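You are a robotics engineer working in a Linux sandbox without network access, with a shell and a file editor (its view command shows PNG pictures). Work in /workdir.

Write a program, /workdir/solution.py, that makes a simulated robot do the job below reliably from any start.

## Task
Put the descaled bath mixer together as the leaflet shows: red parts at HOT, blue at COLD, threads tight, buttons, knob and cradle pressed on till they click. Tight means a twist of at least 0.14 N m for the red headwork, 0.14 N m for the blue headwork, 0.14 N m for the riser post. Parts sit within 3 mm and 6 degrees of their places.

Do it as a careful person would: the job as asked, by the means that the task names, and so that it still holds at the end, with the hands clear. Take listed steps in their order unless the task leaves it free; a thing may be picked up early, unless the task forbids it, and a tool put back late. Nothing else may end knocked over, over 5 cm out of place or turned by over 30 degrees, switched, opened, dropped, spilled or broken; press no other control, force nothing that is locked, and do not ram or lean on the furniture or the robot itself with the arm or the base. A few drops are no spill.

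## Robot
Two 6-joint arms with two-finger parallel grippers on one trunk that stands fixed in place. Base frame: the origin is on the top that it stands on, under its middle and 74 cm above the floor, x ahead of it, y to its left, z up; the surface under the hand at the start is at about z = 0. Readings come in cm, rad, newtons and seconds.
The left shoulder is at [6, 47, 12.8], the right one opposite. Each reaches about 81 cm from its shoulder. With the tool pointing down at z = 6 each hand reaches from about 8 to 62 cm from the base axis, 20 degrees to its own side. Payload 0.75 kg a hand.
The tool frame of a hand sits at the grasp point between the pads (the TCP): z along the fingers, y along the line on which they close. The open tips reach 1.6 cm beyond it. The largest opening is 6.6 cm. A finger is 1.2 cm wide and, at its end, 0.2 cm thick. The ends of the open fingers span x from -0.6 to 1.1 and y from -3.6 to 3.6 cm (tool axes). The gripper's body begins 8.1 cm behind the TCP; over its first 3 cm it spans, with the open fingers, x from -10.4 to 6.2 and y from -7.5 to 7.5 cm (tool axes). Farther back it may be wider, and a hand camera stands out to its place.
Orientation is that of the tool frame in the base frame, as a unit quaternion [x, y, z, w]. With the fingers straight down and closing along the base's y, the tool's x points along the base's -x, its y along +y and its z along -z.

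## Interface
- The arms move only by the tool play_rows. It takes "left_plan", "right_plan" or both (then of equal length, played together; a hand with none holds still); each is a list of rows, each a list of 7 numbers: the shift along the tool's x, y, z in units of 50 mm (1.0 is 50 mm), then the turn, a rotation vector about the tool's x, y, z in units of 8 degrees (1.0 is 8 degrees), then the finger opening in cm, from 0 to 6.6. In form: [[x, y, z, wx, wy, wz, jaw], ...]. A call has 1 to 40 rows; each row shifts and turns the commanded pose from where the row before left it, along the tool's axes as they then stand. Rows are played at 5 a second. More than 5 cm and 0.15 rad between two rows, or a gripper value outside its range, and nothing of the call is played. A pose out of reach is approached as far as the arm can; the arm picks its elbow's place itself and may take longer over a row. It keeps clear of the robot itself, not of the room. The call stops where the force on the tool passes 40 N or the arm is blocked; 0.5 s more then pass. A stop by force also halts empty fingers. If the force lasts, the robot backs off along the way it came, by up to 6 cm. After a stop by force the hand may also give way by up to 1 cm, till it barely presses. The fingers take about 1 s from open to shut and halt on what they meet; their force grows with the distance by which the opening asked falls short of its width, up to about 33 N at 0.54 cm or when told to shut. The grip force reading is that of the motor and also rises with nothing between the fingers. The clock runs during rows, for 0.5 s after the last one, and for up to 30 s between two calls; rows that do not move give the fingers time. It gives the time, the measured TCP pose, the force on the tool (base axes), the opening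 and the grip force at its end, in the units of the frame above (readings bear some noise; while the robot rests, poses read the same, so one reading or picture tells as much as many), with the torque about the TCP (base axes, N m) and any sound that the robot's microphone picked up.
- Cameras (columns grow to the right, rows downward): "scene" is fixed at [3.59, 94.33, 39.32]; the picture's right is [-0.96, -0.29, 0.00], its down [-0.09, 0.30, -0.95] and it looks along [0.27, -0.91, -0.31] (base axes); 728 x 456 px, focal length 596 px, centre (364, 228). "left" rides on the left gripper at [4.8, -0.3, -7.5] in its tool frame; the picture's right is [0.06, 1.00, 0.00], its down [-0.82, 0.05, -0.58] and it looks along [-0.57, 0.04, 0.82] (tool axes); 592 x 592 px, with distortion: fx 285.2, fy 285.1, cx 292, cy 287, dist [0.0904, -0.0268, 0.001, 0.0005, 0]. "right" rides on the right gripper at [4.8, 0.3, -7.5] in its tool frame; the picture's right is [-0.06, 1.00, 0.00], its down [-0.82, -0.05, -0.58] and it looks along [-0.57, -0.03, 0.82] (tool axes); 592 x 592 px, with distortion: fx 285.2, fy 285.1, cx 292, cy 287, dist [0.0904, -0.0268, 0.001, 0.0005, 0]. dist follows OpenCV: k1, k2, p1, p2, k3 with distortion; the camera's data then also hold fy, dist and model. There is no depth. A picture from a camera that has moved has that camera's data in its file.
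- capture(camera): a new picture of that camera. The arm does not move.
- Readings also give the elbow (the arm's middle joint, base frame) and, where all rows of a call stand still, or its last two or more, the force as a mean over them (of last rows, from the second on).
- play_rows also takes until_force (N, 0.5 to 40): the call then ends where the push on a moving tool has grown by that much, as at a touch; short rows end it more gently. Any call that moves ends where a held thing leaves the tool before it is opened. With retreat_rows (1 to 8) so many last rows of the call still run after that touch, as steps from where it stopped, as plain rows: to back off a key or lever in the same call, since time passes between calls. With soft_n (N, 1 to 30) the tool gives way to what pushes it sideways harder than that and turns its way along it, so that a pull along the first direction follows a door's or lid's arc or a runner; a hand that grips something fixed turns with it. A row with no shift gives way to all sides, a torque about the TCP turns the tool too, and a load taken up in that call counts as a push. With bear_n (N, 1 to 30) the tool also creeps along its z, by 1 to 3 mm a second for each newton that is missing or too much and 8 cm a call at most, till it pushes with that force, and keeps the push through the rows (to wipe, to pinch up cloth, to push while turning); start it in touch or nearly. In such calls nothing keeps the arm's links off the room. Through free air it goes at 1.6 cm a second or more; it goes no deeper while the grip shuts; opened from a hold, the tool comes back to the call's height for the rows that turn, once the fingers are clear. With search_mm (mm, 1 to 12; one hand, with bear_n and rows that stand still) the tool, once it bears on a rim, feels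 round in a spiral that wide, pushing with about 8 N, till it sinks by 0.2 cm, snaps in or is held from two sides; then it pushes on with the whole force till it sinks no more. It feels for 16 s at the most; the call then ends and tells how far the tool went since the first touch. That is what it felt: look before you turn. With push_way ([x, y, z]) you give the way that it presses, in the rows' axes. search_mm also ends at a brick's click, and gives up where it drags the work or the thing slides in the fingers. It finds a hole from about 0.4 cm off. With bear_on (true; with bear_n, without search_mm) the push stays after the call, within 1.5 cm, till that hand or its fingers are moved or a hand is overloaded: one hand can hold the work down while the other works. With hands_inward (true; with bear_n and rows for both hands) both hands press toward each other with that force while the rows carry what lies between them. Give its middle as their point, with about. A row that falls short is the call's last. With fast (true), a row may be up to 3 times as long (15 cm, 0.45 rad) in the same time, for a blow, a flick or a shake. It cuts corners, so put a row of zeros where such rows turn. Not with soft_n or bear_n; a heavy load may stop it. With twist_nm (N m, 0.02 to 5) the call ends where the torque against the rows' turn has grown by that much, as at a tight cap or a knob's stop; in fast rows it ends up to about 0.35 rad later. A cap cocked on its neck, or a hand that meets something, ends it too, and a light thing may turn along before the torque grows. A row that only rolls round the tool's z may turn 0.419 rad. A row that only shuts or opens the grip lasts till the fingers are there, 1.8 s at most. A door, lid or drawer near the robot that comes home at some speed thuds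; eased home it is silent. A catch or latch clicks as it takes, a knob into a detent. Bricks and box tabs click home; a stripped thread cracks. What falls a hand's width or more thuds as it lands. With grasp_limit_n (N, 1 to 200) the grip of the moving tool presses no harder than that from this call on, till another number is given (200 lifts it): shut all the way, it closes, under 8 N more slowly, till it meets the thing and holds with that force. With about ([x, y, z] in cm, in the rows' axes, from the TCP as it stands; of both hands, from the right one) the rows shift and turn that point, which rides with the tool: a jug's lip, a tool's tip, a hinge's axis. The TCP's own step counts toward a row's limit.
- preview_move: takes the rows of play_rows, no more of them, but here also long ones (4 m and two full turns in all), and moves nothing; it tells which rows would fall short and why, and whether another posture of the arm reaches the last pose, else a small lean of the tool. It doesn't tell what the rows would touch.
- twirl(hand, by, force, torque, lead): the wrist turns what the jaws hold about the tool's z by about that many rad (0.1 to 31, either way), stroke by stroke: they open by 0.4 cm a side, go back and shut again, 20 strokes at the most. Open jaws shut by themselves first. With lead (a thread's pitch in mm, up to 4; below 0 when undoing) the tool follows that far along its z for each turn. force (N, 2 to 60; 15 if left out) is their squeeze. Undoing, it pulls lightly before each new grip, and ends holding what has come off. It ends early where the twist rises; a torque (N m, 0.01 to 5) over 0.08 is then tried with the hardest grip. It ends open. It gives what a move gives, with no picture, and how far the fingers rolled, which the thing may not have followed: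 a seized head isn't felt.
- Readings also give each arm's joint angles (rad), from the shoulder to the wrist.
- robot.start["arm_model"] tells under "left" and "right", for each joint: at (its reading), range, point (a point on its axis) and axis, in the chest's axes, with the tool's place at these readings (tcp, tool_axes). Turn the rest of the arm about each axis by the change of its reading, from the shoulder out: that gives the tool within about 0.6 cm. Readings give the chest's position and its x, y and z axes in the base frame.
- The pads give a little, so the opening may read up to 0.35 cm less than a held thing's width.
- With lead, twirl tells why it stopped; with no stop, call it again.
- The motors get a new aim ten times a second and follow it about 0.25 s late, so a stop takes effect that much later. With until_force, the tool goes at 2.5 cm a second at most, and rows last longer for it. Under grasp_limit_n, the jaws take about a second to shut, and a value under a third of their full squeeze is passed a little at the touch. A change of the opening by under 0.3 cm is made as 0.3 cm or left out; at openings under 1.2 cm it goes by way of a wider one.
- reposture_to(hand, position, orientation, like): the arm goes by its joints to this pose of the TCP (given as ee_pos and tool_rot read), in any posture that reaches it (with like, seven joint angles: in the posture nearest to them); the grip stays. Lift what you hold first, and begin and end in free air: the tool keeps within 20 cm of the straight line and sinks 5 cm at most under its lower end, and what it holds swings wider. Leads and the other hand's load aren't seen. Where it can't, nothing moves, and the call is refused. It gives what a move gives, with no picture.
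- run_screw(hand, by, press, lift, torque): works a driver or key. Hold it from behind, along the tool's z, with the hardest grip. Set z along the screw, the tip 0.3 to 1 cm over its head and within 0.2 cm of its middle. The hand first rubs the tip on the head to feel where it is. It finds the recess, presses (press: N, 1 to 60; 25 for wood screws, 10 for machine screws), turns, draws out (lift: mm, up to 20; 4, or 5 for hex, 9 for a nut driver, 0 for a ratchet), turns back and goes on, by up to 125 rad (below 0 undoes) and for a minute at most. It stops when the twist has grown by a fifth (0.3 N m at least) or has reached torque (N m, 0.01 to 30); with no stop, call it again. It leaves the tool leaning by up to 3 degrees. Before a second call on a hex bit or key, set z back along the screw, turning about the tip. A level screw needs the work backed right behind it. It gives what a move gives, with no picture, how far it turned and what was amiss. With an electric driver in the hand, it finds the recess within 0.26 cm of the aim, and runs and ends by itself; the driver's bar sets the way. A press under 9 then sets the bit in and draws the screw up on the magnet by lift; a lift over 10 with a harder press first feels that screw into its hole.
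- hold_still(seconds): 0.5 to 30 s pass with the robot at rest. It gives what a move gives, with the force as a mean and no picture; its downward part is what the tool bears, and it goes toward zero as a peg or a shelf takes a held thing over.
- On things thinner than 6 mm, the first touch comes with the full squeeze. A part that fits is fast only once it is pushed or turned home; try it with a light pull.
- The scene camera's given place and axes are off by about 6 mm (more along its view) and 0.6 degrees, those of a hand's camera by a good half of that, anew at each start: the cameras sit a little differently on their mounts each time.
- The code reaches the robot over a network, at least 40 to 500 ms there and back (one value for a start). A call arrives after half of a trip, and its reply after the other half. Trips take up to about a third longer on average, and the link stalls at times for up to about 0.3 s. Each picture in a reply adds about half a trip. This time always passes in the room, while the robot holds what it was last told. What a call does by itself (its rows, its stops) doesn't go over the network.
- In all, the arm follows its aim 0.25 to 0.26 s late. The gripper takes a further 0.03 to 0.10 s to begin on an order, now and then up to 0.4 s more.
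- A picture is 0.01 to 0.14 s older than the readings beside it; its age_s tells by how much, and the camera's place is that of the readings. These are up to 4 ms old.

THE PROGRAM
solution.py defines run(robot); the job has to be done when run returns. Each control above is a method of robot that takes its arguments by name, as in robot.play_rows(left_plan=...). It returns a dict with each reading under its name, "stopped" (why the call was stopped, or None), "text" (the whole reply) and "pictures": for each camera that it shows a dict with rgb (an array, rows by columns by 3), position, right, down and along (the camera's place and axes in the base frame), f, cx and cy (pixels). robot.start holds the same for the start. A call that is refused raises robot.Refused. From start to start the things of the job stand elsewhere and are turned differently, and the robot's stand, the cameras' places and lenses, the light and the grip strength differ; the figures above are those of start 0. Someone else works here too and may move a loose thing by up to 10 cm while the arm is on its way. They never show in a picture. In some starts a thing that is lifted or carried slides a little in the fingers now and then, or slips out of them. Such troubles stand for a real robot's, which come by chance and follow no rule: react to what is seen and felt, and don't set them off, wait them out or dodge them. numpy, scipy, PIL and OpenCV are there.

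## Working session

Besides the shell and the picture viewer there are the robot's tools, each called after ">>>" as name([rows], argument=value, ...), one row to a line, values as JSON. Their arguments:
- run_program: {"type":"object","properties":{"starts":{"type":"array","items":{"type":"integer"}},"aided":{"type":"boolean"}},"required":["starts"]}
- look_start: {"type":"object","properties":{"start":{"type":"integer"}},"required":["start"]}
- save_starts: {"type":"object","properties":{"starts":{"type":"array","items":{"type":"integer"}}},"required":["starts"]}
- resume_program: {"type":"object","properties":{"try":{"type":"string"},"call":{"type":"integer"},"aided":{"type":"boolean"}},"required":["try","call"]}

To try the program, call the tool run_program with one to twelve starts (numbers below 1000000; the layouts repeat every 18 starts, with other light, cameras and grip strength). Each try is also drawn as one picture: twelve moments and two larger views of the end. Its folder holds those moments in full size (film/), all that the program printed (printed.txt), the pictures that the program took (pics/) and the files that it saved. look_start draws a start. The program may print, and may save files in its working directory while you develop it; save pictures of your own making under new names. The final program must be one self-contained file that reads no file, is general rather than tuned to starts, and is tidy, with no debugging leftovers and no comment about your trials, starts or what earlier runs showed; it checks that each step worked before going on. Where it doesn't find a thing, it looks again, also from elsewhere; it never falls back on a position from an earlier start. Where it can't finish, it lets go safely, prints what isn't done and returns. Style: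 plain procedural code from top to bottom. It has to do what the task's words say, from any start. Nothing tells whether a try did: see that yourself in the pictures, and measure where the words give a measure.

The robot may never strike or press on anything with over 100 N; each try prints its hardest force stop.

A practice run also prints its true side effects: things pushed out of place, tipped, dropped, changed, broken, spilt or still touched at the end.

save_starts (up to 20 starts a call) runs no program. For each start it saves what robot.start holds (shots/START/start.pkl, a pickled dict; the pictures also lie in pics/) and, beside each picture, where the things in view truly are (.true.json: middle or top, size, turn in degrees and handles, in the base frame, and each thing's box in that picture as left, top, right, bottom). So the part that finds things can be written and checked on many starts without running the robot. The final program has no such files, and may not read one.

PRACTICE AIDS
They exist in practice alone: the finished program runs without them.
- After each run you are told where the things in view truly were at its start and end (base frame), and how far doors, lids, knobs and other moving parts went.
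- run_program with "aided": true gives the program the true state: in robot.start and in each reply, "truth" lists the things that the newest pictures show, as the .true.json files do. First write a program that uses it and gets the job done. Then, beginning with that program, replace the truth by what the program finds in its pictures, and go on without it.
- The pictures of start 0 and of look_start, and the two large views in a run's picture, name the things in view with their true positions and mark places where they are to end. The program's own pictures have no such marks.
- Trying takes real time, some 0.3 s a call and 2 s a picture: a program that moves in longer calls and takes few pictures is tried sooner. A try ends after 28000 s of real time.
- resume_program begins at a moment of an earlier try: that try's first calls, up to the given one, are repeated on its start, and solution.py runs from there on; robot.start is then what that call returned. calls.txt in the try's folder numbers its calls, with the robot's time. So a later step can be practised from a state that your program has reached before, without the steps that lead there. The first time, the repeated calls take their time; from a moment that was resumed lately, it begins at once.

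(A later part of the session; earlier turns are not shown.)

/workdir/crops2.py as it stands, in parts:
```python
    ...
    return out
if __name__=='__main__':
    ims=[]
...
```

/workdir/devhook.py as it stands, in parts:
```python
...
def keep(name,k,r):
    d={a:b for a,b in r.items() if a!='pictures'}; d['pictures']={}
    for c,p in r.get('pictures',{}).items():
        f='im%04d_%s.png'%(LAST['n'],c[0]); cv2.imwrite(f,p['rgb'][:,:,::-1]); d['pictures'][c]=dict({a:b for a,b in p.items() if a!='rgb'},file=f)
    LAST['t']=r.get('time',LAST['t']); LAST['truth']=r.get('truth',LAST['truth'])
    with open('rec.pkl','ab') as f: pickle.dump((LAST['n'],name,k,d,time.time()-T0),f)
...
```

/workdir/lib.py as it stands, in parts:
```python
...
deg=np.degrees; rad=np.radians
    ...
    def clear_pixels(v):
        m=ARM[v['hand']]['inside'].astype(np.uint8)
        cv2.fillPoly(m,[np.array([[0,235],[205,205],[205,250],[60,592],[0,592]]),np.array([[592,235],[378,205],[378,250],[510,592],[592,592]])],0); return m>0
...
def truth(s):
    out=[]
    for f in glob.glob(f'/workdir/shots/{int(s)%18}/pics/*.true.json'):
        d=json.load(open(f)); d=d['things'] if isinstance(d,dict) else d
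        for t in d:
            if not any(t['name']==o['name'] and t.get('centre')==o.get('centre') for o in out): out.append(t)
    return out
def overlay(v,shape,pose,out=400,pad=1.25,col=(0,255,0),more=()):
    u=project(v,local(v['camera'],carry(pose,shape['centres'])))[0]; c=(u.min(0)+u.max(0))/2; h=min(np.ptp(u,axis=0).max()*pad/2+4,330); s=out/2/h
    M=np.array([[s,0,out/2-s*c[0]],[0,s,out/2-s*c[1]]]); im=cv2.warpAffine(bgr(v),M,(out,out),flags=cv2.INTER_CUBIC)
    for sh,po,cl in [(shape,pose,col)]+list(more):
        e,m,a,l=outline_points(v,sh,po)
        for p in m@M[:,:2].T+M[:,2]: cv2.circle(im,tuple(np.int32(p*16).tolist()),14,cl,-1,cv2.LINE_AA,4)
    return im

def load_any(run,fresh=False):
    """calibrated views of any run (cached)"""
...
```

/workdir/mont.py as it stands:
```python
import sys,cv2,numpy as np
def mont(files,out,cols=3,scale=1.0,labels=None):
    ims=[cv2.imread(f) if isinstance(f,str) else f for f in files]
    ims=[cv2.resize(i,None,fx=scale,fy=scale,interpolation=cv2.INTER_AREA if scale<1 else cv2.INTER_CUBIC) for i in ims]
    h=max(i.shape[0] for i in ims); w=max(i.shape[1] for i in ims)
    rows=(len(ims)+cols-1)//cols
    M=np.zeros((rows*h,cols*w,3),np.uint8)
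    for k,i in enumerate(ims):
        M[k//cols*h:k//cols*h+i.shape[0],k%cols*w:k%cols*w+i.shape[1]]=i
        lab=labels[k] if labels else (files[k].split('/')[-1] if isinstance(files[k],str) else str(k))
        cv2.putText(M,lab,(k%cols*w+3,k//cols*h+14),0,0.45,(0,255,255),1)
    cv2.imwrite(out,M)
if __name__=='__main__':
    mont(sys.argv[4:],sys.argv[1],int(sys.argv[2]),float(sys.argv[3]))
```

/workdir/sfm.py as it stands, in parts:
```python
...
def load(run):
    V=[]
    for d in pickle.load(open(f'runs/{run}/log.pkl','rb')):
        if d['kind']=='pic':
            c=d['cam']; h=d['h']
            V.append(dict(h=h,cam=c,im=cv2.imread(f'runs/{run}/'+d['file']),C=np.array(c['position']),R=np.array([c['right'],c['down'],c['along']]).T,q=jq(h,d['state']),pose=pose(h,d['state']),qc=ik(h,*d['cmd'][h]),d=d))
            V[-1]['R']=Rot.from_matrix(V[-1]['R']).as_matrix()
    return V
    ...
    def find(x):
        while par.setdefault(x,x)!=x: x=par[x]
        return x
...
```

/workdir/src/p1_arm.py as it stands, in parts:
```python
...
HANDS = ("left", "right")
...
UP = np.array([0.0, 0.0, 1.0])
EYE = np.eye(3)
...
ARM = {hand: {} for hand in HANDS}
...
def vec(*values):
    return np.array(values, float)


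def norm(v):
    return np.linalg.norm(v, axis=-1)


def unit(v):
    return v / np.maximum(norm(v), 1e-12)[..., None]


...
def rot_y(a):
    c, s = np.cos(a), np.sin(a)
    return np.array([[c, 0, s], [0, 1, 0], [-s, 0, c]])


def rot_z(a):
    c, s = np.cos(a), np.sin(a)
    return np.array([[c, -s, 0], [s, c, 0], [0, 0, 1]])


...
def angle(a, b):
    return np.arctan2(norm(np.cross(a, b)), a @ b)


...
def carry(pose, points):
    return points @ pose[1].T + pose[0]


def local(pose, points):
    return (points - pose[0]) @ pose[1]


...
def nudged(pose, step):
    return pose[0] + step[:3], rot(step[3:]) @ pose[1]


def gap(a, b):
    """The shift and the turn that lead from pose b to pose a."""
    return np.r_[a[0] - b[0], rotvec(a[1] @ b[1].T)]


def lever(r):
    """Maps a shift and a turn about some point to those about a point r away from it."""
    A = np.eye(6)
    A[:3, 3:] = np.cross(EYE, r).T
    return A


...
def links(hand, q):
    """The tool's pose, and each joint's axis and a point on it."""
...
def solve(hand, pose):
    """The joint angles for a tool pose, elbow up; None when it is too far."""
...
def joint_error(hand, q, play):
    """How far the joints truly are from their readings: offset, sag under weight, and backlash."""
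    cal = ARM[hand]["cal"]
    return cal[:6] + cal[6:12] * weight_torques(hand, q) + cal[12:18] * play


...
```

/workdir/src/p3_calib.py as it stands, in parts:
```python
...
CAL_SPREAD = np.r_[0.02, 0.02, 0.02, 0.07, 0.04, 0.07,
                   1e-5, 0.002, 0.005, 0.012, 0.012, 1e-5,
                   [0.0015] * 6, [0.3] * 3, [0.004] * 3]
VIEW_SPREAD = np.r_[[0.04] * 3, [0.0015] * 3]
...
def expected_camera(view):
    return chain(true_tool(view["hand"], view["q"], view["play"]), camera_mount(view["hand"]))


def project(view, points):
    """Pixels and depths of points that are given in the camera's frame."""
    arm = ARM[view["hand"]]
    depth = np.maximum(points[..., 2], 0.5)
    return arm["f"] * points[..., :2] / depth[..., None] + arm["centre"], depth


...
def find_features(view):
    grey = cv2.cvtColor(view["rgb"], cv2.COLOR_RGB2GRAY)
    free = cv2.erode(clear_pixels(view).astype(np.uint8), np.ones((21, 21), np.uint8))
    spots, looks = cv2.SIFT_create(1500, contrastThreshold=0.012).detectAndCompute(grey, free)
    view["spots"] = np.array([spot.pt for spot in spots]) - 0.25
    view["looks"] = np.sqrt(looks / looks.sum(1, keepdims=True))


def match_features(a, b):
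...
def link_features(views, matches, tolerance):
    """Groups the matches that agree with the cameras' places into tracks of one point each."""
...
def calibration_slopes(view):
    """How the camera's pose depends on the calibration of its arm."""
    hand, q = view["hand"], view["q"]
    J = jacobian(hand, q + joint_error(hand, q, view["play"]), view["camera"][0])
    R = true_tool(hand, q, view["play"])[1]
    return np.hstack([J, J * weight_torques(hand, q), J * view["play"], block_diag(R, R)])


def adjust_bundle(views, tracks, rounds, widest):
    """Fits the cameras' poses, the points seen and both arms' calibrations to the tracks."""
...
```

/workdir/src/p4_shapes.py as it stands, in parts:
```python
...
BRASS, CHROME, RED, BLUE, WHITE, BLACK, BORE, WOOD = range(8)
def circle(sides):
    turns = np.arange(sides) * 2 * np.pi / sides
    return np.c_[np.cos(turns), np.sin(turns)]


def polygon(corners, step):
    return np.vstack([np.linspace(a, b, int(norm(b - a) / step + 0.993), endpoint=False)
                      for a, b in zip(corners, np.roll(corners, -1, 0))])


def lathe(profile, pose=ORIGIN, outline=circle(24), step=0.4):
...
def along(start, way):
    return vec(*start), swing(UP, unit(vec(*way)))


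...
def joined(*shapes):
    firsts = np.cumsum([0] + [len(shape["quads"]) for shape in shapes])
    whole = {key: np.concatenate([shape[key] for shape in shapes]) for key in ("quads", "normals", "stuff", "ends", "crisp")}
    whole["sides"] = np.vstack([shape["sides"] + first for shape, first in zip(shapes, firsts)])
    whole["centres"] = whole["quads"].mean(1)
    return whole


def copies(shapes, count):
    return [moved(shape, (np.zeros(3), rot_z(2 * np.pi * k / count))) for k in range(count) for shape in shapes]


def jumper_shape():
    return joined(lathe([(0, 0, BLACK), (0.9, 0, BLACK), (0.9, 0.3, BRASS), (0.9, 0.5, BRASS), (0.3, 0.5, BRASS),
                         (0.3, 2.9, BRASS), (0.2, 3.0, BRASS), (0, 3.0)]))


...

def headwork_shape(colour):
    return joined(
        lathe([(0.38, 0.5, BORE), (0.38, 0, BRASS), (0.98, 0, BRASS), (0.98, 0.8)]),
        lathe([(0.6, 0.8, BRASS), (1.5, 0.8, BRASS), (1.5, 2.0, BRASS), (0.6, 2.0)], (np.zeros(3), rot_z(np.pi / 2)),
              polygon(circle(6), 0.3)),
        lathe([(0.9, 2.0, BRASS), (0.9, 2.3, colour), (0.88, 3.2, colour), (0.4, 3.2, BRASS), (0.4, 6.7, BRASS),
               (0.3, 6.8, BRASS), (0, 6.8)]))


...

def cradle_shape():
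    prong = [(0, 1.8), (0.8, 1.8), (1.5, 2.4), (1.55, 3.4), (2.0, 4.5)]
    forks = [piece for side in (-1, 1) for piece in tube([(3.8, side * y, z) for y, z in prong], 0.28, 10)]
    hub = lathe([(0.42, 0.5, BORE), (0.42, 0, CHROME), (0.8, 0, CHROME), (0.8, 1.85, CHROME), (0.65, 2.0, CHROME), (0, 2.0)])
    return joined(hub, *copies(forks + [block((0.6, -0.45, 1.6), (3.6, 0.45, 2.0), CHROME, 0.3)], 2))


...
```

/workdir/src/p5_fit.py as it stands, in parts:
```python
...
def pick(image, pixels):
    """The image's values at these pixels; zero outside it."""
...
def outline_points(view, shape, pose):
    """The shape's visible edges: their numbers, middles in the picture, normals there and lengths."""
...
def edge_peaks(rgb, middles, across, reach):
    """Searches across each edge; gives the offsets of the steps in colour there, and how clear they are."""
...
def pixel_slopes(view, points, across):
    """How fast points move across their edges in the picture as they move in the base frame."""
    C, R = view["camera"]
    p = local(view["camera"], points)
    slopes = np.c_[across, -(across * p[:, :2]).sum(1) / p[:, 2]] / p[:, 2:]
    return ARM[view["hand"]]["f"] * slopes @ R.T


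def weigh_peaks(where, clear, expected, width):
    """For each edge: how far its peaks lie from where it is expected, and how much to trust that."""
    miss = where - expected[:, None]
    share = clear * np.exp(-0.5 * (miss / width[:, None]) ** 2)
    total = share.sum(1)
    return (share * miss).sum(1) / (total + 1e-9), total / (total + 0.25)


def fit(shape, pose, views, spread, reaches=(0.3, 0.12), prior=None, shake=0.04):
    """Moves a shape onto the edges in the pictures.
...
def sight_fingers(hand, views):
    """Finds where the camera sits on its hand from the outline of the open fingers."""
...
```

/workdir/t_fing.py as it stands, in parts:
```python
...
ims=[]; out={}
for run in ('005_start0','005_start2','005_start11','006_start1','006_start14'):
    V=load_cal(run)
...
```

```bash
cd /workdir
cat > refine.py <<'E'
"""refine.py name : fits the float literals of name_shape() to the calibrated close views"""
from lib import *
import lib,re,copy
SRC=open('src/p4_shapes.py').read()
KEY=dict(jumper='jumper',piston='piston',headwork='headwork',shroud='shroud',handle='cross handle',button='button',knob='knob',riser='riser',cradle='cradle',handset='shower handset',mixer='body')
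def source(name):
    a=SRC.index('def %s_shape'%name); b=SRC.find('\n\n\n',a); return SRC[a:b if b>0 else None]
def guesses(name,t,shape):
    P=vec(*t['centre']); q=shape['quads'].reshape(-1,3); c=(q.min(0)+q.max(0))/2; tilt=rad(t['tilt']); out=[]
    if name=='handset': Rs=[rot_z(rad(t['yaw']))@rot_y(-tilt)]
    elif t['tilt']<2: Rs=[rot_z(rad(t['yaw']))]
    else: Rs=[rot_z(a)@rot_y(tilt)@rot_z(b) for a in np.arange(0,6.28,0.26) for b in {'handle':(0,.4,.8,1.2),'headwork':(0,)}.get(name,(0,))]
    return [(P-R@c,R) for R in Rs]
def near(V,P,dmax,n=14):
    c=[]
    for v in V:
        u=project(v,local(v['camera'],P))[0]
        if (pick(clear_pixels(v),u[None])[0] or dmax>30) and norm(P-v['camera'][0])<dmax: c.append((norm(P-v['camera'][0]),v))
    return [v for _,v in sorted(c,key=lambda a:a[0])[:n]]
def instances(name,shape):
    f=f'inst_{name}.pkl'; old=pickle.load(open(f,'rb')) if os.path.exists(f) else {}; out=[]
    for run in (['005_start0','005_start2','005_start11'] if name=='mixer' else ['006_start1','006_start14']):
        V=load_any(run); arms={h+run:copy.deepcopy(ARM[h]) for h in HANDS}
        for v in V: clear_pixels(v); v['hand']+=run
        ARM.update(arms)
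        for t in truth(run.split('start')[1]):
            if KEY[name] in t['name']:
                W=near(V,vec(*t['centre']),*{'mixer':(31,24),'handset':(27,14)}.get(name,(21,14))); key=(run,tuple(t['centre']))
                if key not in old:
                    G=guesses(name,t,shape)
                    r=[fit(shape,g,W[:4],[.3]*3+[.15]*3,(0.5,0.25,0.12)) for g in G]; old[key]=max(r,key=lambda a:a[1])[0]
                out.append(dict(views=W,pose=old[key],key=key,t=t))
    return out
if __name__=='__main__':
    name=sys.argv[1]; src=source(name); lits=[m for m in re.finditer(r'(?<![\w.])\d+\.\d+',src)]
    p0=np.array([float(m.group()) for m in lits]); p=p0.copy()
    def text(p,fmt='%r'):
        s=src
        for m,x in list(zip(lits,p))[::-1]: s=s[:m.start()]+fmt%float(x)+s[m.end():]
        return s
    def make(p):
        ns=dict(vars(lib)); exec(text(p),ns); return ns[name+'_shape'](*([RED] if name in('headwork','button') else []))
    shape=make(p); I=instances(name,shape); sig=float(sys.argv[3]) if len(sys.argv)>3 else 0.1
    for reach in eval(sys.argv[2]) if len(sys.argv)>2 else (0.25,0.2,0.15,0.1,0.1):
        mid=shape['ends'].mean(1); Dp=[]
        for k in range(len(p)):
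            e=make(p+1e-6*np.eye(len(p))[k])['ends']; Dp.append((e.mean(1)-mid)/1e-6 if len(e)==len(mid) else 0*mid)
        Dp=np.array(Dp); F=[]
        for i,it in enumerate(I):
            it['pose'],it['sup'],_=fit(shape,it['pose'],it['views'],[.3]*3+[.1]*3,(reach,))
            for v in it['views']:
                e,m,a,l=outline_points(v,shape,it['pose'])
                if len(e)<10: continue
                P=carry(it['pose'],mid[e]); s=pixel_slopes(v,P,a); J=np.zeros((len(e),len(p)+6*len(I)))
                J[:,:len(p)]=np.einsum('kni,ni->nk',Dp[:,e],s@it['pose'][1]); J[:,len(p)+6*i:len(p)+6*i+6]=np.c_[s,np.cross(P-it['pose'][0],s)]
                F.append((J,s,norm(s),np.minimum(l,8)/8,*edge_peaks(v['rgb'],m,a,int(np.clip(1.6*reach*np.median(norm(s)),3,30)))))
        x=np.zeros(J.shape[1]); own=np.zeros((len(F),3)); firm=np.diag(np.r_[[sig**-2]*len(p),[4,4,4,100,100,100]*len(I)])*10
        for sh in np.geomspace(.7,.25,8):
            H=firm.copy(); g=firm@(np.r_[p0-p,np.zeros(6*len(I))]-x); keep=[]
            for (J,s,sc,size,w,c),o in zip(F,own):
                wd=np.maximum(sh*reach*sc,0.7); miss,tr=weigh_peaks(w,c,J@x+s@o,wd); Wt=size*tr/(0.5*wd.mean())**2; r=miss+s@o
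                give=np.linalg.inv(s.T*Wt@s+EYE/0.03**2); B=J.T*Wt@s; gs=s.T*Wt@r
                H+=J.T*Wt@J-B@give@B.T; g+=J.T*Wt@r-B@give@gs; keep.append((give,B,gs))
            ch=np.linalg.solve(H,g); x+=ch; own=[gv@(gs-B.T@ch) for gv,B,gs in keep]
        p=p+x[:len(p)]; shape=make(p)
        for i,it in enumerate(I): it['pose']=nudged(it['pose'],x[len(p)+6*i:len(p)+6*i+6])
    if len(sys.argv)<3 or eval(sys.argv[2]):
        print(text(p,'%.2f')); print('rms view shift',np.sqrt((np.array(own)**2).mean()).round(3))
    q=shape['quads'].reshape(-1,3); c=(q.min(0)+q.max(0))/2; ims=[]; print('size',np.ptp(q,axis=0),'c',c)
    for it in I:
        print(it['key'],'sup %.2f'%it.get('sup',0),'err',carry(it['pose'],c)-vec(*it['t']['centre']),'z0 %.2f'%it['pose'][0][2],'tilt %.1f'%deg(angle(it['pose'][1][:,2],UP)),it['t']['tilt'])
        W=sorted([v for v in it['views'] if len(outline_points(v,shape,it['pose'])[0])>40],key=lambda v:unit(v['camera'][0]-it['pose'][0])[2]); n={'mixer':2}.get(name,8//len(I))
        ims+=[overlay(W[k],shape,it['pose'],600 if name=='mixer' else 440,1.15) for k in np.linspace(0,len(W)-1,n).astype(int)]
    pickle.dump({it['key']:it['pose'] for it in I},open(f'inst_{name}.pkl','wb')); mont(ims,f'v/{name}.png',3 if name=='mixer' else 4)
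E
(for n in jumper piston knob button; do python3 refine.py $n; done > a.txt 2>&1 & for n in shroud riser handle headwork; do python3 refine.py $n; done > b.txt 2>&1; wait); cat a.txt b.txt
```

```text
def jumper_shape():
    return joined(lathe([(0, 0, BLACK), (0.87, 0, BLACK), (0.87, 0.34, BRASS), (0.92, 0.55, BRASS), (0.28, 0.56, BRASS),
                         (0.29, 2.85, BRASS), (0.30, 2.86, BRASS), (0, 3.05)]))
rms view shift 0.019
size [1.83 1.83 3.05] c [0.   0.   1.53]
('006_start1', (28.9, 33.8, 2.3)) sup 0.75 err [ 0.12 -0.35  0.12] z0 0.89 tilt 0.3 0
('006_start1', (12.0, 27.8, 0.6)) sup 0.72 err [ 0.05 -0.52  0.11] z0 1.09 tilt 104.5 104
('006_start14', (17.1, 29.2, 2.3)) sup 0.75 err [-0.32  0.18  0.15] z0 0.93 tilt 0.1 0
('006_start14', (26.3, 31.3, 2.3)) sup 0.75 err [-0.29  0.33  0.17] z0 0.94 tilt 0.4 0
def piston_shape():
    return joined(lathe([(0, 0, BRASS), (0.76, 0, BRASS), (0.79, 0.16, BRASS), (0.83, 0.40, BLACK), (0.81, 0.75, BRASS),
                         (0.81, 2.38, BLACK), (0.81, 2.75, BRASS), (0.83, 3.05, BRASS), (0.83, 3.06, BRASS), (0, 3.20)]))
rms view shift 0.016
size [1.66 1.66 3.2 ] c [0.  0.  1.6]
('006_start1', (29.2, 30.3, 2.4)) sup 0.76 err [ 0.16 -0.35  0.06] z0 0.86 tilt 0.2 0
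('006_start14', (23.7, 35.1, 2.4)) sup 0.75 err [-0.31  0.27  0.13] z0 0.93 tilt 0.1 0
def knob_shape():
    return joined(lathe([(0, 0.80, BORE), (0.35, 0.80, BORE), (0.35, 0, WHITE), (1.01, 0, WHITE), (1.08, 1.63, WHITE),
                         (0.83, 2.10, WHITE), (0, 2.20)]))
rms view shift 0.021
size [2.15 2.15 2.2 ] c [0.  0.  1.1]
('006_start1', (25.5, 22.0, 1.9)) sup 0.67 err [ 0.22 -0.44  0.16] z0 0.96 tilt 0.1 0
('006_start14', (29.6, 19.7, 1.9)) sup 0.70 err [-0.13  0.39  0.21] z0 1.01 tilt 0.3 0
def button_shape(colour):
    return joined(lathe([(0, 0.50, BORE), (0.47, 0.50, BORE), (0.42, 0, CHROME), (1.03, 0, CHROME), (1.04, 0.43, colour),
                         (1.05, 1.08, colour), (0.92, 1.38, colour), (0, 1.40)]))
rms view shift 0.021
size [2.11 2.11 1.4 ] c [0.  0.  0.7]
('006_start1', (19.1, 25.6, 1.5)) sup 0.73 err [ 0.16 -0.46  0.  ] z0 0.80 tilt 0.1 0
('006_start1', (21.7, 21.7, 1.5)) sup 0.71 err [ 0.2  -0.44  0.02] z0 0.82 tilt 0.2 0
('006_start14', (15.7, 19.2, 1.0)) sup 0.70 err [-0.11  0.23  0.12] z0 1.13 tilt 90.8 90
('006_start14', (17.7, 6.8, 0.7)) sup 0.74 err [ 0.04  0.2  -0.08] z0 -0.08 tilt 0.1 0
def shroud_shape():
    return joined(lathe([(1.00, 2.70, BORE), (1.94, 1.45, BORE), (2.05, 0, CHROME), (2.06, 0, CHROME), (1.97, 0.89, CHROME),
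                         (1.90, 1.69, CHROME), (1.54, 2.46, CHROME), (1.00, 3.10, CHROME), (0.48, 3.10, BLACK), (0.38, 3.05, BLACK),
                         (0, 2.81)]))
rms view shift 0.022
size [4.12 4.12 3.1 ] c [0.   0.   1.55]
('006_start1', (37.3, 31.7, 2.1)) sup 0.71 err [ 0.2  -0.31  0.06] z0 0.68 tilt 17.7 18
('006_start1', (36.5, 22.8, 2.4)) sup 0.72 err [ 0.13 -0.35  0.03] z0 0.88 tilt 0.3 0
('006_start14', (36.5, 20.6, 2.4)) sup 0.67 err [-0.19  0.42  0.07] z0 0.92 tilt 0.1 0
('006_start14', (27.5, 25.1, 2.4)) sup 0.68 err [-0.19  0.37  0.07] z0 0.92 tilt 0.1 0
def riser_shape():
    return joined(lathe([(0, 0.90, BORE), (1.30, 0.90, BORE), (1.30, 0, CHROME), (1.78, 0, CHROME), (1.79, 1.16, CHROME),
                         (1.61, 1.42, CHROME), (1.32, 2.15, CHROME), (0.69, 3.17, CHROME), (0.69, 4.00, CHROME), (0.69, 8.37, CHROME),
                         (0.88, 8.80, CHROME), (0.90, 9.42, CHROME), (0.42, 9.43, BRASS), (0.30, 10.62, BRASS), (0.27, 10.64, BRASS),
                         (0, 10.64)]))
rms view shift 0.016
size [ 3.57  3.57 10.64] c [0.   0.   5.32]
('006_start1', (35.5, -22.5, 2.1)) sup 0.68 err [0.36 0.04 0.03] z0 2.68 tilt 96.0 96
('006_start14', (36.1, -22.9, 6.2)) sup 0.65 err [0.06 0.5  0.09] z0 0.97 tilt 0.2 0
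def handle_shape():
    spoke = lathe([(0.34, 0.90, CHROME), (0.32, 1.78, CHROME), (0.52, 2.35, CHROME), (0.58, 2.50, CHROME), (0.28, 2.81, CHROME),
                   (0, 2.81)], along((0, 0, 1.18), (1, 0, 0)), circle(12))
    hub = lathe([(0, 0.50, BLACK), (0.46, 0.50, BLACK), (0.46, 0, CHROME), (0.93, 0, CHROME), (1.08, 1.57, CHROME),
                 (0.96, 1.97, CHROME), (0.42, 1.97, BLACK), (0.29, 1.87, BLACK), (0, 1.56)])
    return joined(hub, *copies([spoke], 4))
rms view shift 0.017
size [5.63 5.63 1.97] c [0.   0.   0.98]
('006_start1', (28.7, -21.3, 1.8)) sup 0.67 err [0.32 0.   0.06] z0 0.88 tilt 0.0 0
('006_start1', (25.7, -32.5, 1.3)) sup 0.66 err [0.42 0.03 0.12] z0 0.59 tilt 33.0 33
('006_start14', (28.7, -21.7, 1.8)) sup 0.62 err [0.08 0.36 0.11] z0 0.93 tilt 0.5 0
('006_start14', (29.6, -34.9, 1.8)) sup 0.64 err [0.24 0.37 0.12] z0 0.93 tilt 0.2 0
def headwork_shape(colour):
    return joined(
        lathe([(0.35, 0.50, BORE), (0.40, 0, BRASS), (0.91, 0, BRASS), (1.00, 0.80)]),
        lathe([(0.60, 0.80, BRASS), (1.50, 0.79, BRASS), (1.51, 2.01, BRASS), (0.60, 2.00)], (np.zeros(3), rot_z(np.pi / 2)),
              polygon(circle(6), 0.30)),
        lathe([(0.86, 2.02, BRASS), (0.93, 2.20, colour), (0.92, 3.12, colour), (0.24, 3.12, BRASS), (0.26, 6.80, BRASS),
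               (0.29, 6.81, BRASS), (0, 6.80)]))
rms view shift 0.023
size [2.61 3.02 6.81] c [0.  0.  3.4]
('006_start1', (25.2, 26.5, 2.1)) sup 0.72 err [ 0.19 -0.44  0.07] z0 2.16 tilt 89.8 90
('006_start1', (33.8, 37.5, 2.1)) sup 0.72 err [ 0.16 -0.39  0.07] z0 2.17 tilt 90.0 90
('006_start14', (33.0, 33.3, 4.2)) sup 0.71 err [-0.4   0.42  0.12] z0 0.92 tilt 0.2 0
('006_start14', (35.1, 27.7, 2.1)) sup 0.71 err [-0.23  0.47  0.1 ] z0 2.21 tilt 90.3 90
```

```bash
cd /workdir && cat > t_e.py <<'E'
from lib import *
import lib
def extra(v):
    h=v['hand']; q=v['q']+joint_error(h,v['q'],v['play']); pose,ax,pt=links(h,q); C=v['camera'][0]
    def tr(d): return np.r_[d,0,0,0]
    def ro(a,p): return np.r_[np.cross(a,C-p),a]
    up=unit(pt[2]-pt[1]); fo=unit(pt[3]-pt[2]); rad_=np.cross(ax[1],UP)
    return dict(base=[tr(e) for e in EYE],tilt=[ro(e,pt[0]) for e in EYE[:2]],links=[tr(up),tr(fo)],side=[tr(ax[1]),tr(rad_)],skew=[ro(rad_,pt[0]),ro(up,pt[2]),ro(np.cross(fo,ax[1]),pt[2]),ro(np.cross(ax[3],ax[4]),pt[3]),ro(np.cross(ax[4],ax[5]),pt[3])])
for run in sys.argv[1:]:
    V=load_any(run); VS=lib.VIEW_SPREAD.copy(); lib.VIEW_SPREAD[:]=VS*10
    for h in HANDS: sight_fingers(h,[v for v in V if v['hand']==h])
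    for v in V: find_features(v)
    matches={(a,b):match_features(V[a],V[b]) for a in range(len(V)) for b in range(a)}
    adjust_bundle(V,link_features(V,matches,0.004),8,3); lib.VIEW_SPREAD[:]=VS
    r=np.concatenate([gap(v['camera'],expected_camera(v))/VS for v in V])
    for keys in ([],['base'],['tilt'],['links'],['side'],['skew'],['base','tilt'],['base','links'],['base','tilt','links','side','skew']):
        A=[];sp=[]
        for v in V:
            e=extra(v); B=np.hstack([calibration_slopes(v)]+[np.array(e[k]).T for k in keys]); Z=B*0; C=v['camera'][0]-vec(30,0,10)
            A.append(np.hstack(([B,Z] if v['hand']=='left' else [Z,B])+[np.r_[C,0,0,0][:,None],lever(C)])/VS[:,None])
        A=np.vstack(A); sp=np.r_[CAL_SPREAD,np.concatenate([[{'tilt':.01,'skew':.01}.get(k,.4)]*len(e[k]) for k in keys]+[[]])]; n=len(sp); sp=np.r_[sp,sp,1,[10]*6]
        x0=np.zeros(len(sp)); x0[:24]=ARM['left']['cal']; x0[n:n+24]=ARM['right']['cal']
        H=A.T@A+np.diag(sp**-2); g=A.T@r-x0/sp**2
        for k,h in enumerate(HANDS):
            at=slice(n*k+18,n*k+24); val,F=ARM[h]['mount_seen']; H[at,at]+=F; g[at]-=F@(x0[at]-val)
        x=np.linalg.solve(H,g); e=((r-A@x).reshape(-1,6)*VS); y=x+x0
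        print(run,keys,'chi %.0f prior %.0f'%(((r-A@x)**2).sum(),((y/sp)**2).sum()),'rms mm %.2f deg %.3f'%(10*np.sqrt((e[:,:3]**2).mean()),deg(np.sqrt((e[:,3:]**2).mean()))),'scale %.4f'%x[2*n],*([y[24:n],y[n+24:2*n]] if len(keys)<2 else []),deg(y[[1,2,n+1,n+2]]))
E
python3 t_e.py 005_start0 005_start11 > a.txt & python3 t_e.py 005_start2 > b.txt; wait; cat a.txt b.txt
```

```text
005_start0 [] chi 722 prior 50 rms mm 0.68 deg 0.139 scale 0.0004 [] [] [ 0.67 -0.56  1.26 -1.11]
005_start0 ['base'] chi 705 prior 50 rms mm 0.66 deg 0.138 scale 0.0010 [ 0.09 -0.15 -0.04] [-0.09  0.15  0.04] [ 0.29 -0.35  0.97 -0.94]
005_start0 ['tilt'] chi 694 prior 50 rms mm 0.66 deg 0.137 scale 0.0020 [0.01 0.01] [-0.   -0.01] [-0.1  -0.66  1.22 -0.84]
005_start0 ['links'] chi 699 prior 54 rms mm 0.66 deg 0.138 scale -0.0009 [ 0.2  -0.14] [0.14 0.1 ] [ 0.87 -0.94  1.12 -0.95]
005_start0 ['side'] chi 697 prior 50 rms mm 0.66 deg 0.138 scale -0.0000 [-0.16 -0.03] [0.21 0.24] [ 0.34 -0.39  0.83 -0.89]
005_start0 ['skew'] chi 665 prior 54 rms mm 0.64 deg 0.136 scale 0.0008 [ 0.01 -0.01  0.01 -0.   -0.  ] [-0.01  0.    0.01 -0.01 -0.01] [ 0.41 -0.43  1.14 -1.06]
005_start0 ['base', 'tilt'] chi 679 prior 50 rms mm 0.65 deg 0.136 scale 0.0023 [-0.38 -0.49  1.   -0.66]
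005_start0 ['base', 'links'] chi 680 prior 54 rms mm 0.65 deg 0.137 scale 0.0042 [ 0.69 -0.93  0.97 -0.96]
005_start0 ['base', 'tilt', 'links', 'side', 'skew'] chi 615 prior 53 rms mm 0.61 deg 0.132 scale 0.0057 [-0.19 -0.89  0.39 -0.59]
005_start11 [] chi 154 prior 21 rms mm 0.36 deg 0.052 scale -0.0013 [] [] [-0.31 -0.28 -0.15  0.03]
005_start11 ['base'] chi 112 prior 22 rms mm 0.29 deg 0.048 scale -0.0022 [-0.03  0.19  0.03] [ 0.03 -0.19 -0.03] [ 0.31 -0.8   0.23 -0.56]
005_start11 ['tilt'] chi 132 prior 22 rms mm 0.33 deg 0.047 scale -0.0028 [-0.    0.01] [ 0.01 -0.01] [-0.19 -0.53  0.42  0.38]
005_start11 ['links'] chi 106 prior 22 rms mm 0.28 deg 0.048 scale 0.0006 [-0.12 -0.21] [-0.13  0.01] [ 0.25 -0.87  0.04 -0.33]
005_start11 ['side'] chi 111 prior 22 rms mm 0.29 deg 0.049 scale -0.0009 [ 0.08 -0.35] [-0.08 -0.07] [ 0.46 -0.99  0.35 -0.49]
005_start11 ['skew'] chi 122 prior 21 rms mm 0.31 deg 0.048 scale -0.0025 [-0.  0.  0. -0.  0.] [-0.   -0.   -0.01  0.   -0.  ] [-0.17 -0.43 -0.02  0.05]
005_start11 ['base', 'tilt'] chi 101 prior 21 rms mm 0.28 deg 0.045 scale -0.0026 [ 0.16 -0.95  0.54 -0.22]
005_start11 ['base', 'links'] chi 100 prior 23 rms mm 0.27 deg 0.047 scale -0.0010 [ 0.37 -0.92  0.06 -0.37]
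005_start11 ['base', 'tilt', 'links', 'side', 'skew'] chi 82 prior 22 rms mm 0.25 deg 0.042 scale -0.0010 [ 0.39 -1.03  0.52 -0.12]
005_start2 [] chi 83 prior 7 rms mm 0.24 deg 0.044 scale -0.0001 [] [] [-0.24  0.16  0.03 -0.09]
005_start2 ['base'] chi 72 prior 7 rms mm 0.23 deg 0.041 scale -0.0003 [0.02 0.09 0.13] [-0.02 -0.09 -0.13] [ 0.23 -0.1   0.08 -0.22]
005_start2 ['tilt'] chi 76 prior 7 rms mm 0.23 deg 0.043 scale -0.0010 [-0.01  0.  ] [ 0. -0.] [0.1  0.09 0.19 0.14]
005_start2 ['links'] chi 79 prior 7 rms mm 0.24 deg 0.041 scale 0.0006 [ 0.01 -0.08] [-0.03 -0.04] [ 0.07 -0.15  0.12 -0.21]
005_start2 ['side'] chi 77 prior 7 rms mm 0.24 deg 0.041 scale 0.0005 [ 0.04 -0.11] [ 0.04 -0.08] [ 0.08 -0.07  0.22 -0.3 ]
005_start2 ['skew'] chi 75 prior 7 rms mm 0.23 deg 0.042 scale 0.0001 [-0.  0.  0. -0.  0.] [-0. -0. -0. -0. -0.] [-0.18  0.12  0.   -0.11]
005_start2 ['base', 'tilt'] chi 70 prior 7 rms mm 0.22 deg 0.041 scale -0.0009 [ 0.3  -0.1   0.25 -0.09]
005_start2 ['base', 'links'] chi 67 prior 8 rms mm 0.22 deg 0.040 scale -0.0021 [ 0.26 -0.14  0.2  -0.21]
005_start2 ['base', 'tilt', 'links', 'side', 'skew'] chi 60 prior 8 rms mm 0.21 deg 0.037 scale -0.0020 [ 0.56 -0.15  0.4  -0.23]
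```

```bash
cd /workdir && python3 - <<'E'
s=open('src/p4_shapes.py').read()
a=s.index('def jumper_shape'); b=s.index('def cradle_shape')
s=s[:a]+'''def jumper_shape():
    return joined(lathe([(0, 0, BLACK), (0.88, 0, BLACK), (0.88, 0.3, BRASS), (0.9, 0.5, BRASS), (0.3, 0.5, BRASS),
                         (0.3, 2.88, BRASS), (0.2, 3.0, BRASS), (0, 3.0)]))


def piston_shape():
    return joined(lathe([(0, 0, BRASS), (0.68, 0, BRASS), (0.8, 0.13, BRASS), (0.8, 0.43, BLACK), (0.8, 0.78, BRASS),
                         (0.8, 2.42, BLACK), (0.8, 2.77, BRASS), (0.8, 3.07, BRASS), (0.68, 3.2, BRASS), (0, 3.2)]))


def headwork_shape(colour):
    return joined(
        lathe([(0.38, 0.5, BORE), (0.38, 0, BRASS), (0.92, 0, BRASS), (1.0, 0.8)]),
        lathe([(0.6, 0.8, BRASS), (1.5, 0.8, BRASS), (1.5, 2.0, BRASS), (0.6, 2.0)], (np.zeros(3), rot_z(np.pi / 2)),
              polygon(circle(6), 0.3)),
        lathe([(0.88, 2.0, BRASS), (0.92, 2.2, colour), (0.92, 3.12, colour), (0.4, 3.12, BRASS), (0.4, 6.72, BRASS),
               (0.3, 6.8, BRASS), (0, 6.8)]))


def shroud_shape():
    return joined(lathe([(1.0, 2.7, BORE), (1.85, 1.3, BORE), (1.9, 0, CHROME), (2.06, 0, CHROME), (1.97, 0.9, CHROME),
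                         (1.9, 1.7, CHROME), (1.54, 2.46, CHROME), (1.0, 3.1, CHROME), (0.48, 3.1, BLACK), (0.48, 2.8, BLACK),
                         (0, 2.8)]))


def handle_shape():
    spoke = lathe([(0.34, 0.9, CHROME), (0.32, 1.78, CHROME), (0.52, 2.3, CHROME), (0.55, 2.5, CHROME), (0.28, 2.8, CHROME),
                   (0, 2.8)], along((0, 0, 1.2), (1, 0, 0)), circle(12))
    hub = lathe([(0, 0.5, BLACK), (0.44, 0.5, BLACK), (0.44, 0, CHROME), (0.95, 0, CHROME), (1.08, 1.6, CHROME),
                 (0.96, 2.0, CHROME), (0.44, 2.0, BLACK), (0.44, 1.5, BLACK), (0, 1.5)])
    return joined(hub, *copies([spoke], 4))


def button_shape(colour):
    return joined(lathe([(0, 0.5, BORE), (0.42, 0.5, BORE), (0.42, 0, CHROME), (1.04, 0, CHROME), (1.04, 0.44, colour),
                         (1.05, 1.1, colour), (0.92, 1.4, colour), (0, 1.4)]))


def knob_shape():
    return joined(lathe([(0, 0.8, BORE), (0.35, 0.8, BORE), (0.35, 0, WHITE), (1.0, 0, WHITE), (1.07, 1.72, WHITE),
                         (0.82, 2.2, WHITE), (0, 2.2)]))


def riser_shape():
    return joined(lathe([(0, 0.9, BORE), (1.3, 0.9, BORE), (1.3, 0, CHROME), (1.78, 0, CHROME), (1.78, 1.2, CHROME),
                         (1.6, 1.45, CHROME), (1.32, 2.2, CHROME), (0.7, 3.2, CHROME), (0.7, 8.4, CHROME), (0.9, 8.85, CHROME),
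                         (0.9, 9.5, CHROME), (0.4, 9.5, BRASS), (0.4, 10.6, BRASS), (0.3, 10.7, BRASS), (0, 10.7)]))


'''+s[b:]
open('src/p4_shapes.py','w').write(s)
E
(python3 refine.py mixer "(0.6,0.4,0.3,0.2,0.15,0.1)" 0.3 > a.txt 2>&1 & (python3 refine.py cradle "(0.3,0.2,0.15,0.1)" 0.15; python3 refine.py handset "(0.6,0.4,0.3,0.2,0.15,0.1)" 0.3) > b.txt 2>&1; wait); cat a.txt b.txt
```

```text
def mixer_shape():
    """COLD is at +x and the spout points to -y."""
    port = lathe([(2.29, 1.99, CHROME), (1.39, 3.08, CHROME), (1.39, 4.08, CHROME), (2.06, 5.66, CHROME), (1.97, 8.49, CHROME),
                  (1.96, 8.45, CHROME), (1.06, 8.31, BORE), (1.41, 6.22, BORE), (0, 6.50)], (vec(9.03, 0, 0), EYE))
    centre = lathe([(1.20, 4.40, CHROME), (2.02, 4.88, CHROME), (1.96, 8.13, CHROME), (1.95, 8.17, CHROME), (1.23, 8.15, BRASS),
                    (0.95, 8.92, BRASS), (0.97, 8.85, BORE), (1.23, 8.15, BORE), (0, 7.50)])
    pin = lathe([(0.76, 7.00, CHROME), (0.82, 7.96, CHROME), (0.29, 8.14, BRASS), (0.30, 9.06, BRASS), (0, 9.10)],
                (vec(0, -5.62, 0), EYE), circle(16))
    spout = tube([(0, -1.86, 5.80), (0, -6.26, 6.74), (0, -8.15, 6.38), (0, -8.99, 4.64)], 0.75)
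    board = block((-13.55, -7.67, 0), (13.52, 5.27, 1.89), WOOD, 1.00)
    return joined(centre, pin, board, *spout, *copies([port] + tube([(1.80, 0, 5.63), (7.10, 0, 5.61)], 1.09), 2))

rms view shift 0.022
size [27.07 14.94  9.1 ] c [-0.01 -2.2   4.55]
('005_start0', (33.8, 4.1, 4.6)) sup 0.56 err [ 0.63 -0.4  -0.09] z0 -0.03 tilt 0.2 0
('005_start2', (27.8, -1.1, 4.6)) sup 0.59 err [ 0.27 -0.19  0.06] z0 0.12 tilt 0.3 0
('005_start11', (25.8, 0.8, 4.6)) sup 0.61 err [ 0.92 -0.06  0.17] z0 0.22 tilt 0.2 0
def cradle_shape():
    prong = [(0, 1.86), (0.99, 1.92), (1.49, 2.27), (1.46, 3.58), (2.04, 4.47)]
    forks = [piece for side in (-1, 1) for piece in tube([(3.80, side * y, z) for y, z in prong], 0.28, 10)]
    hub = lathe([(0.42, 0.50, BORE), (0.42, 0, CHROME), (0.90, 0, CHROME), (0.90, 1.74, CHROME), (0.70, 2.01, CHROME), (0, 2.00)])
    return joined(hub, *copies(forks + [block((0.60, -0.35, 1.98), (3.65, 0.36, 1.99), CHROME, 0.30)], 2))
rms view shift 0.022
size [8.15 4.52 4.62] c [0.   0.   2.31]
('006_start1', (37.5, -32.3, 3.1)) sup 0.67 err [0.33 0.07 0.08] z0 0.87 tilt 0.1 0
('006_start14', (37.7, -34.3, 3.1)) sup 0.64 err [0.21 0.52 0.12] z0 0.91 tilt 0.1 0
def handset_shape():
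    """The grip lies along x, and the head hangs at its -x end."""
    grip = lathe([(0.62, -7.60, CHROME), (0.65, -5.50, CHROME), (0.90, -5.19, CHROME), (1.08, -5.01, WHITE), (1.10, -5.00, WHITE),
                  (1.11, 5.84, CHROME), (1.13, 5.84, CHROME), (1.14, 6.58, CHROME), (0.81, 6.69, BRASS), (0.76, 8.14, BRASS), (0, 8.20)],
                 along((0, 0, 0), (1, 0, 0)))
    head = lathe([(0, -3.40, CHROME), (2.42, -3.07, CHROME), (2.62, -2.94, CHROME), (1.23, -2.26, CHROME), (0.69, -1.49, CHROME),
                  (0.64, -1.11)], (vec(-9.12, 0, 0), EYE))
    return joined(grip, head, *tube([(-7.55, 0, 0), (-8.71, 0, --0.04), (-9.20, 0, -1.05)], 0.63))
rms view shift 0.02
size [19.95  5.25  4.54] c [-1.77  0.   -1.13]
('006_start1', (43.9, -26.0, 3.4)) sup 0.70 err [0.36 0.11 0.01] z0 4.52 tilt 7.3 7
('006_start14', (44.4, -28.3, 3.4)) sup 0.68 err [0.17 0.57 0.06] z0 4.58 tilt 5.8 6
```

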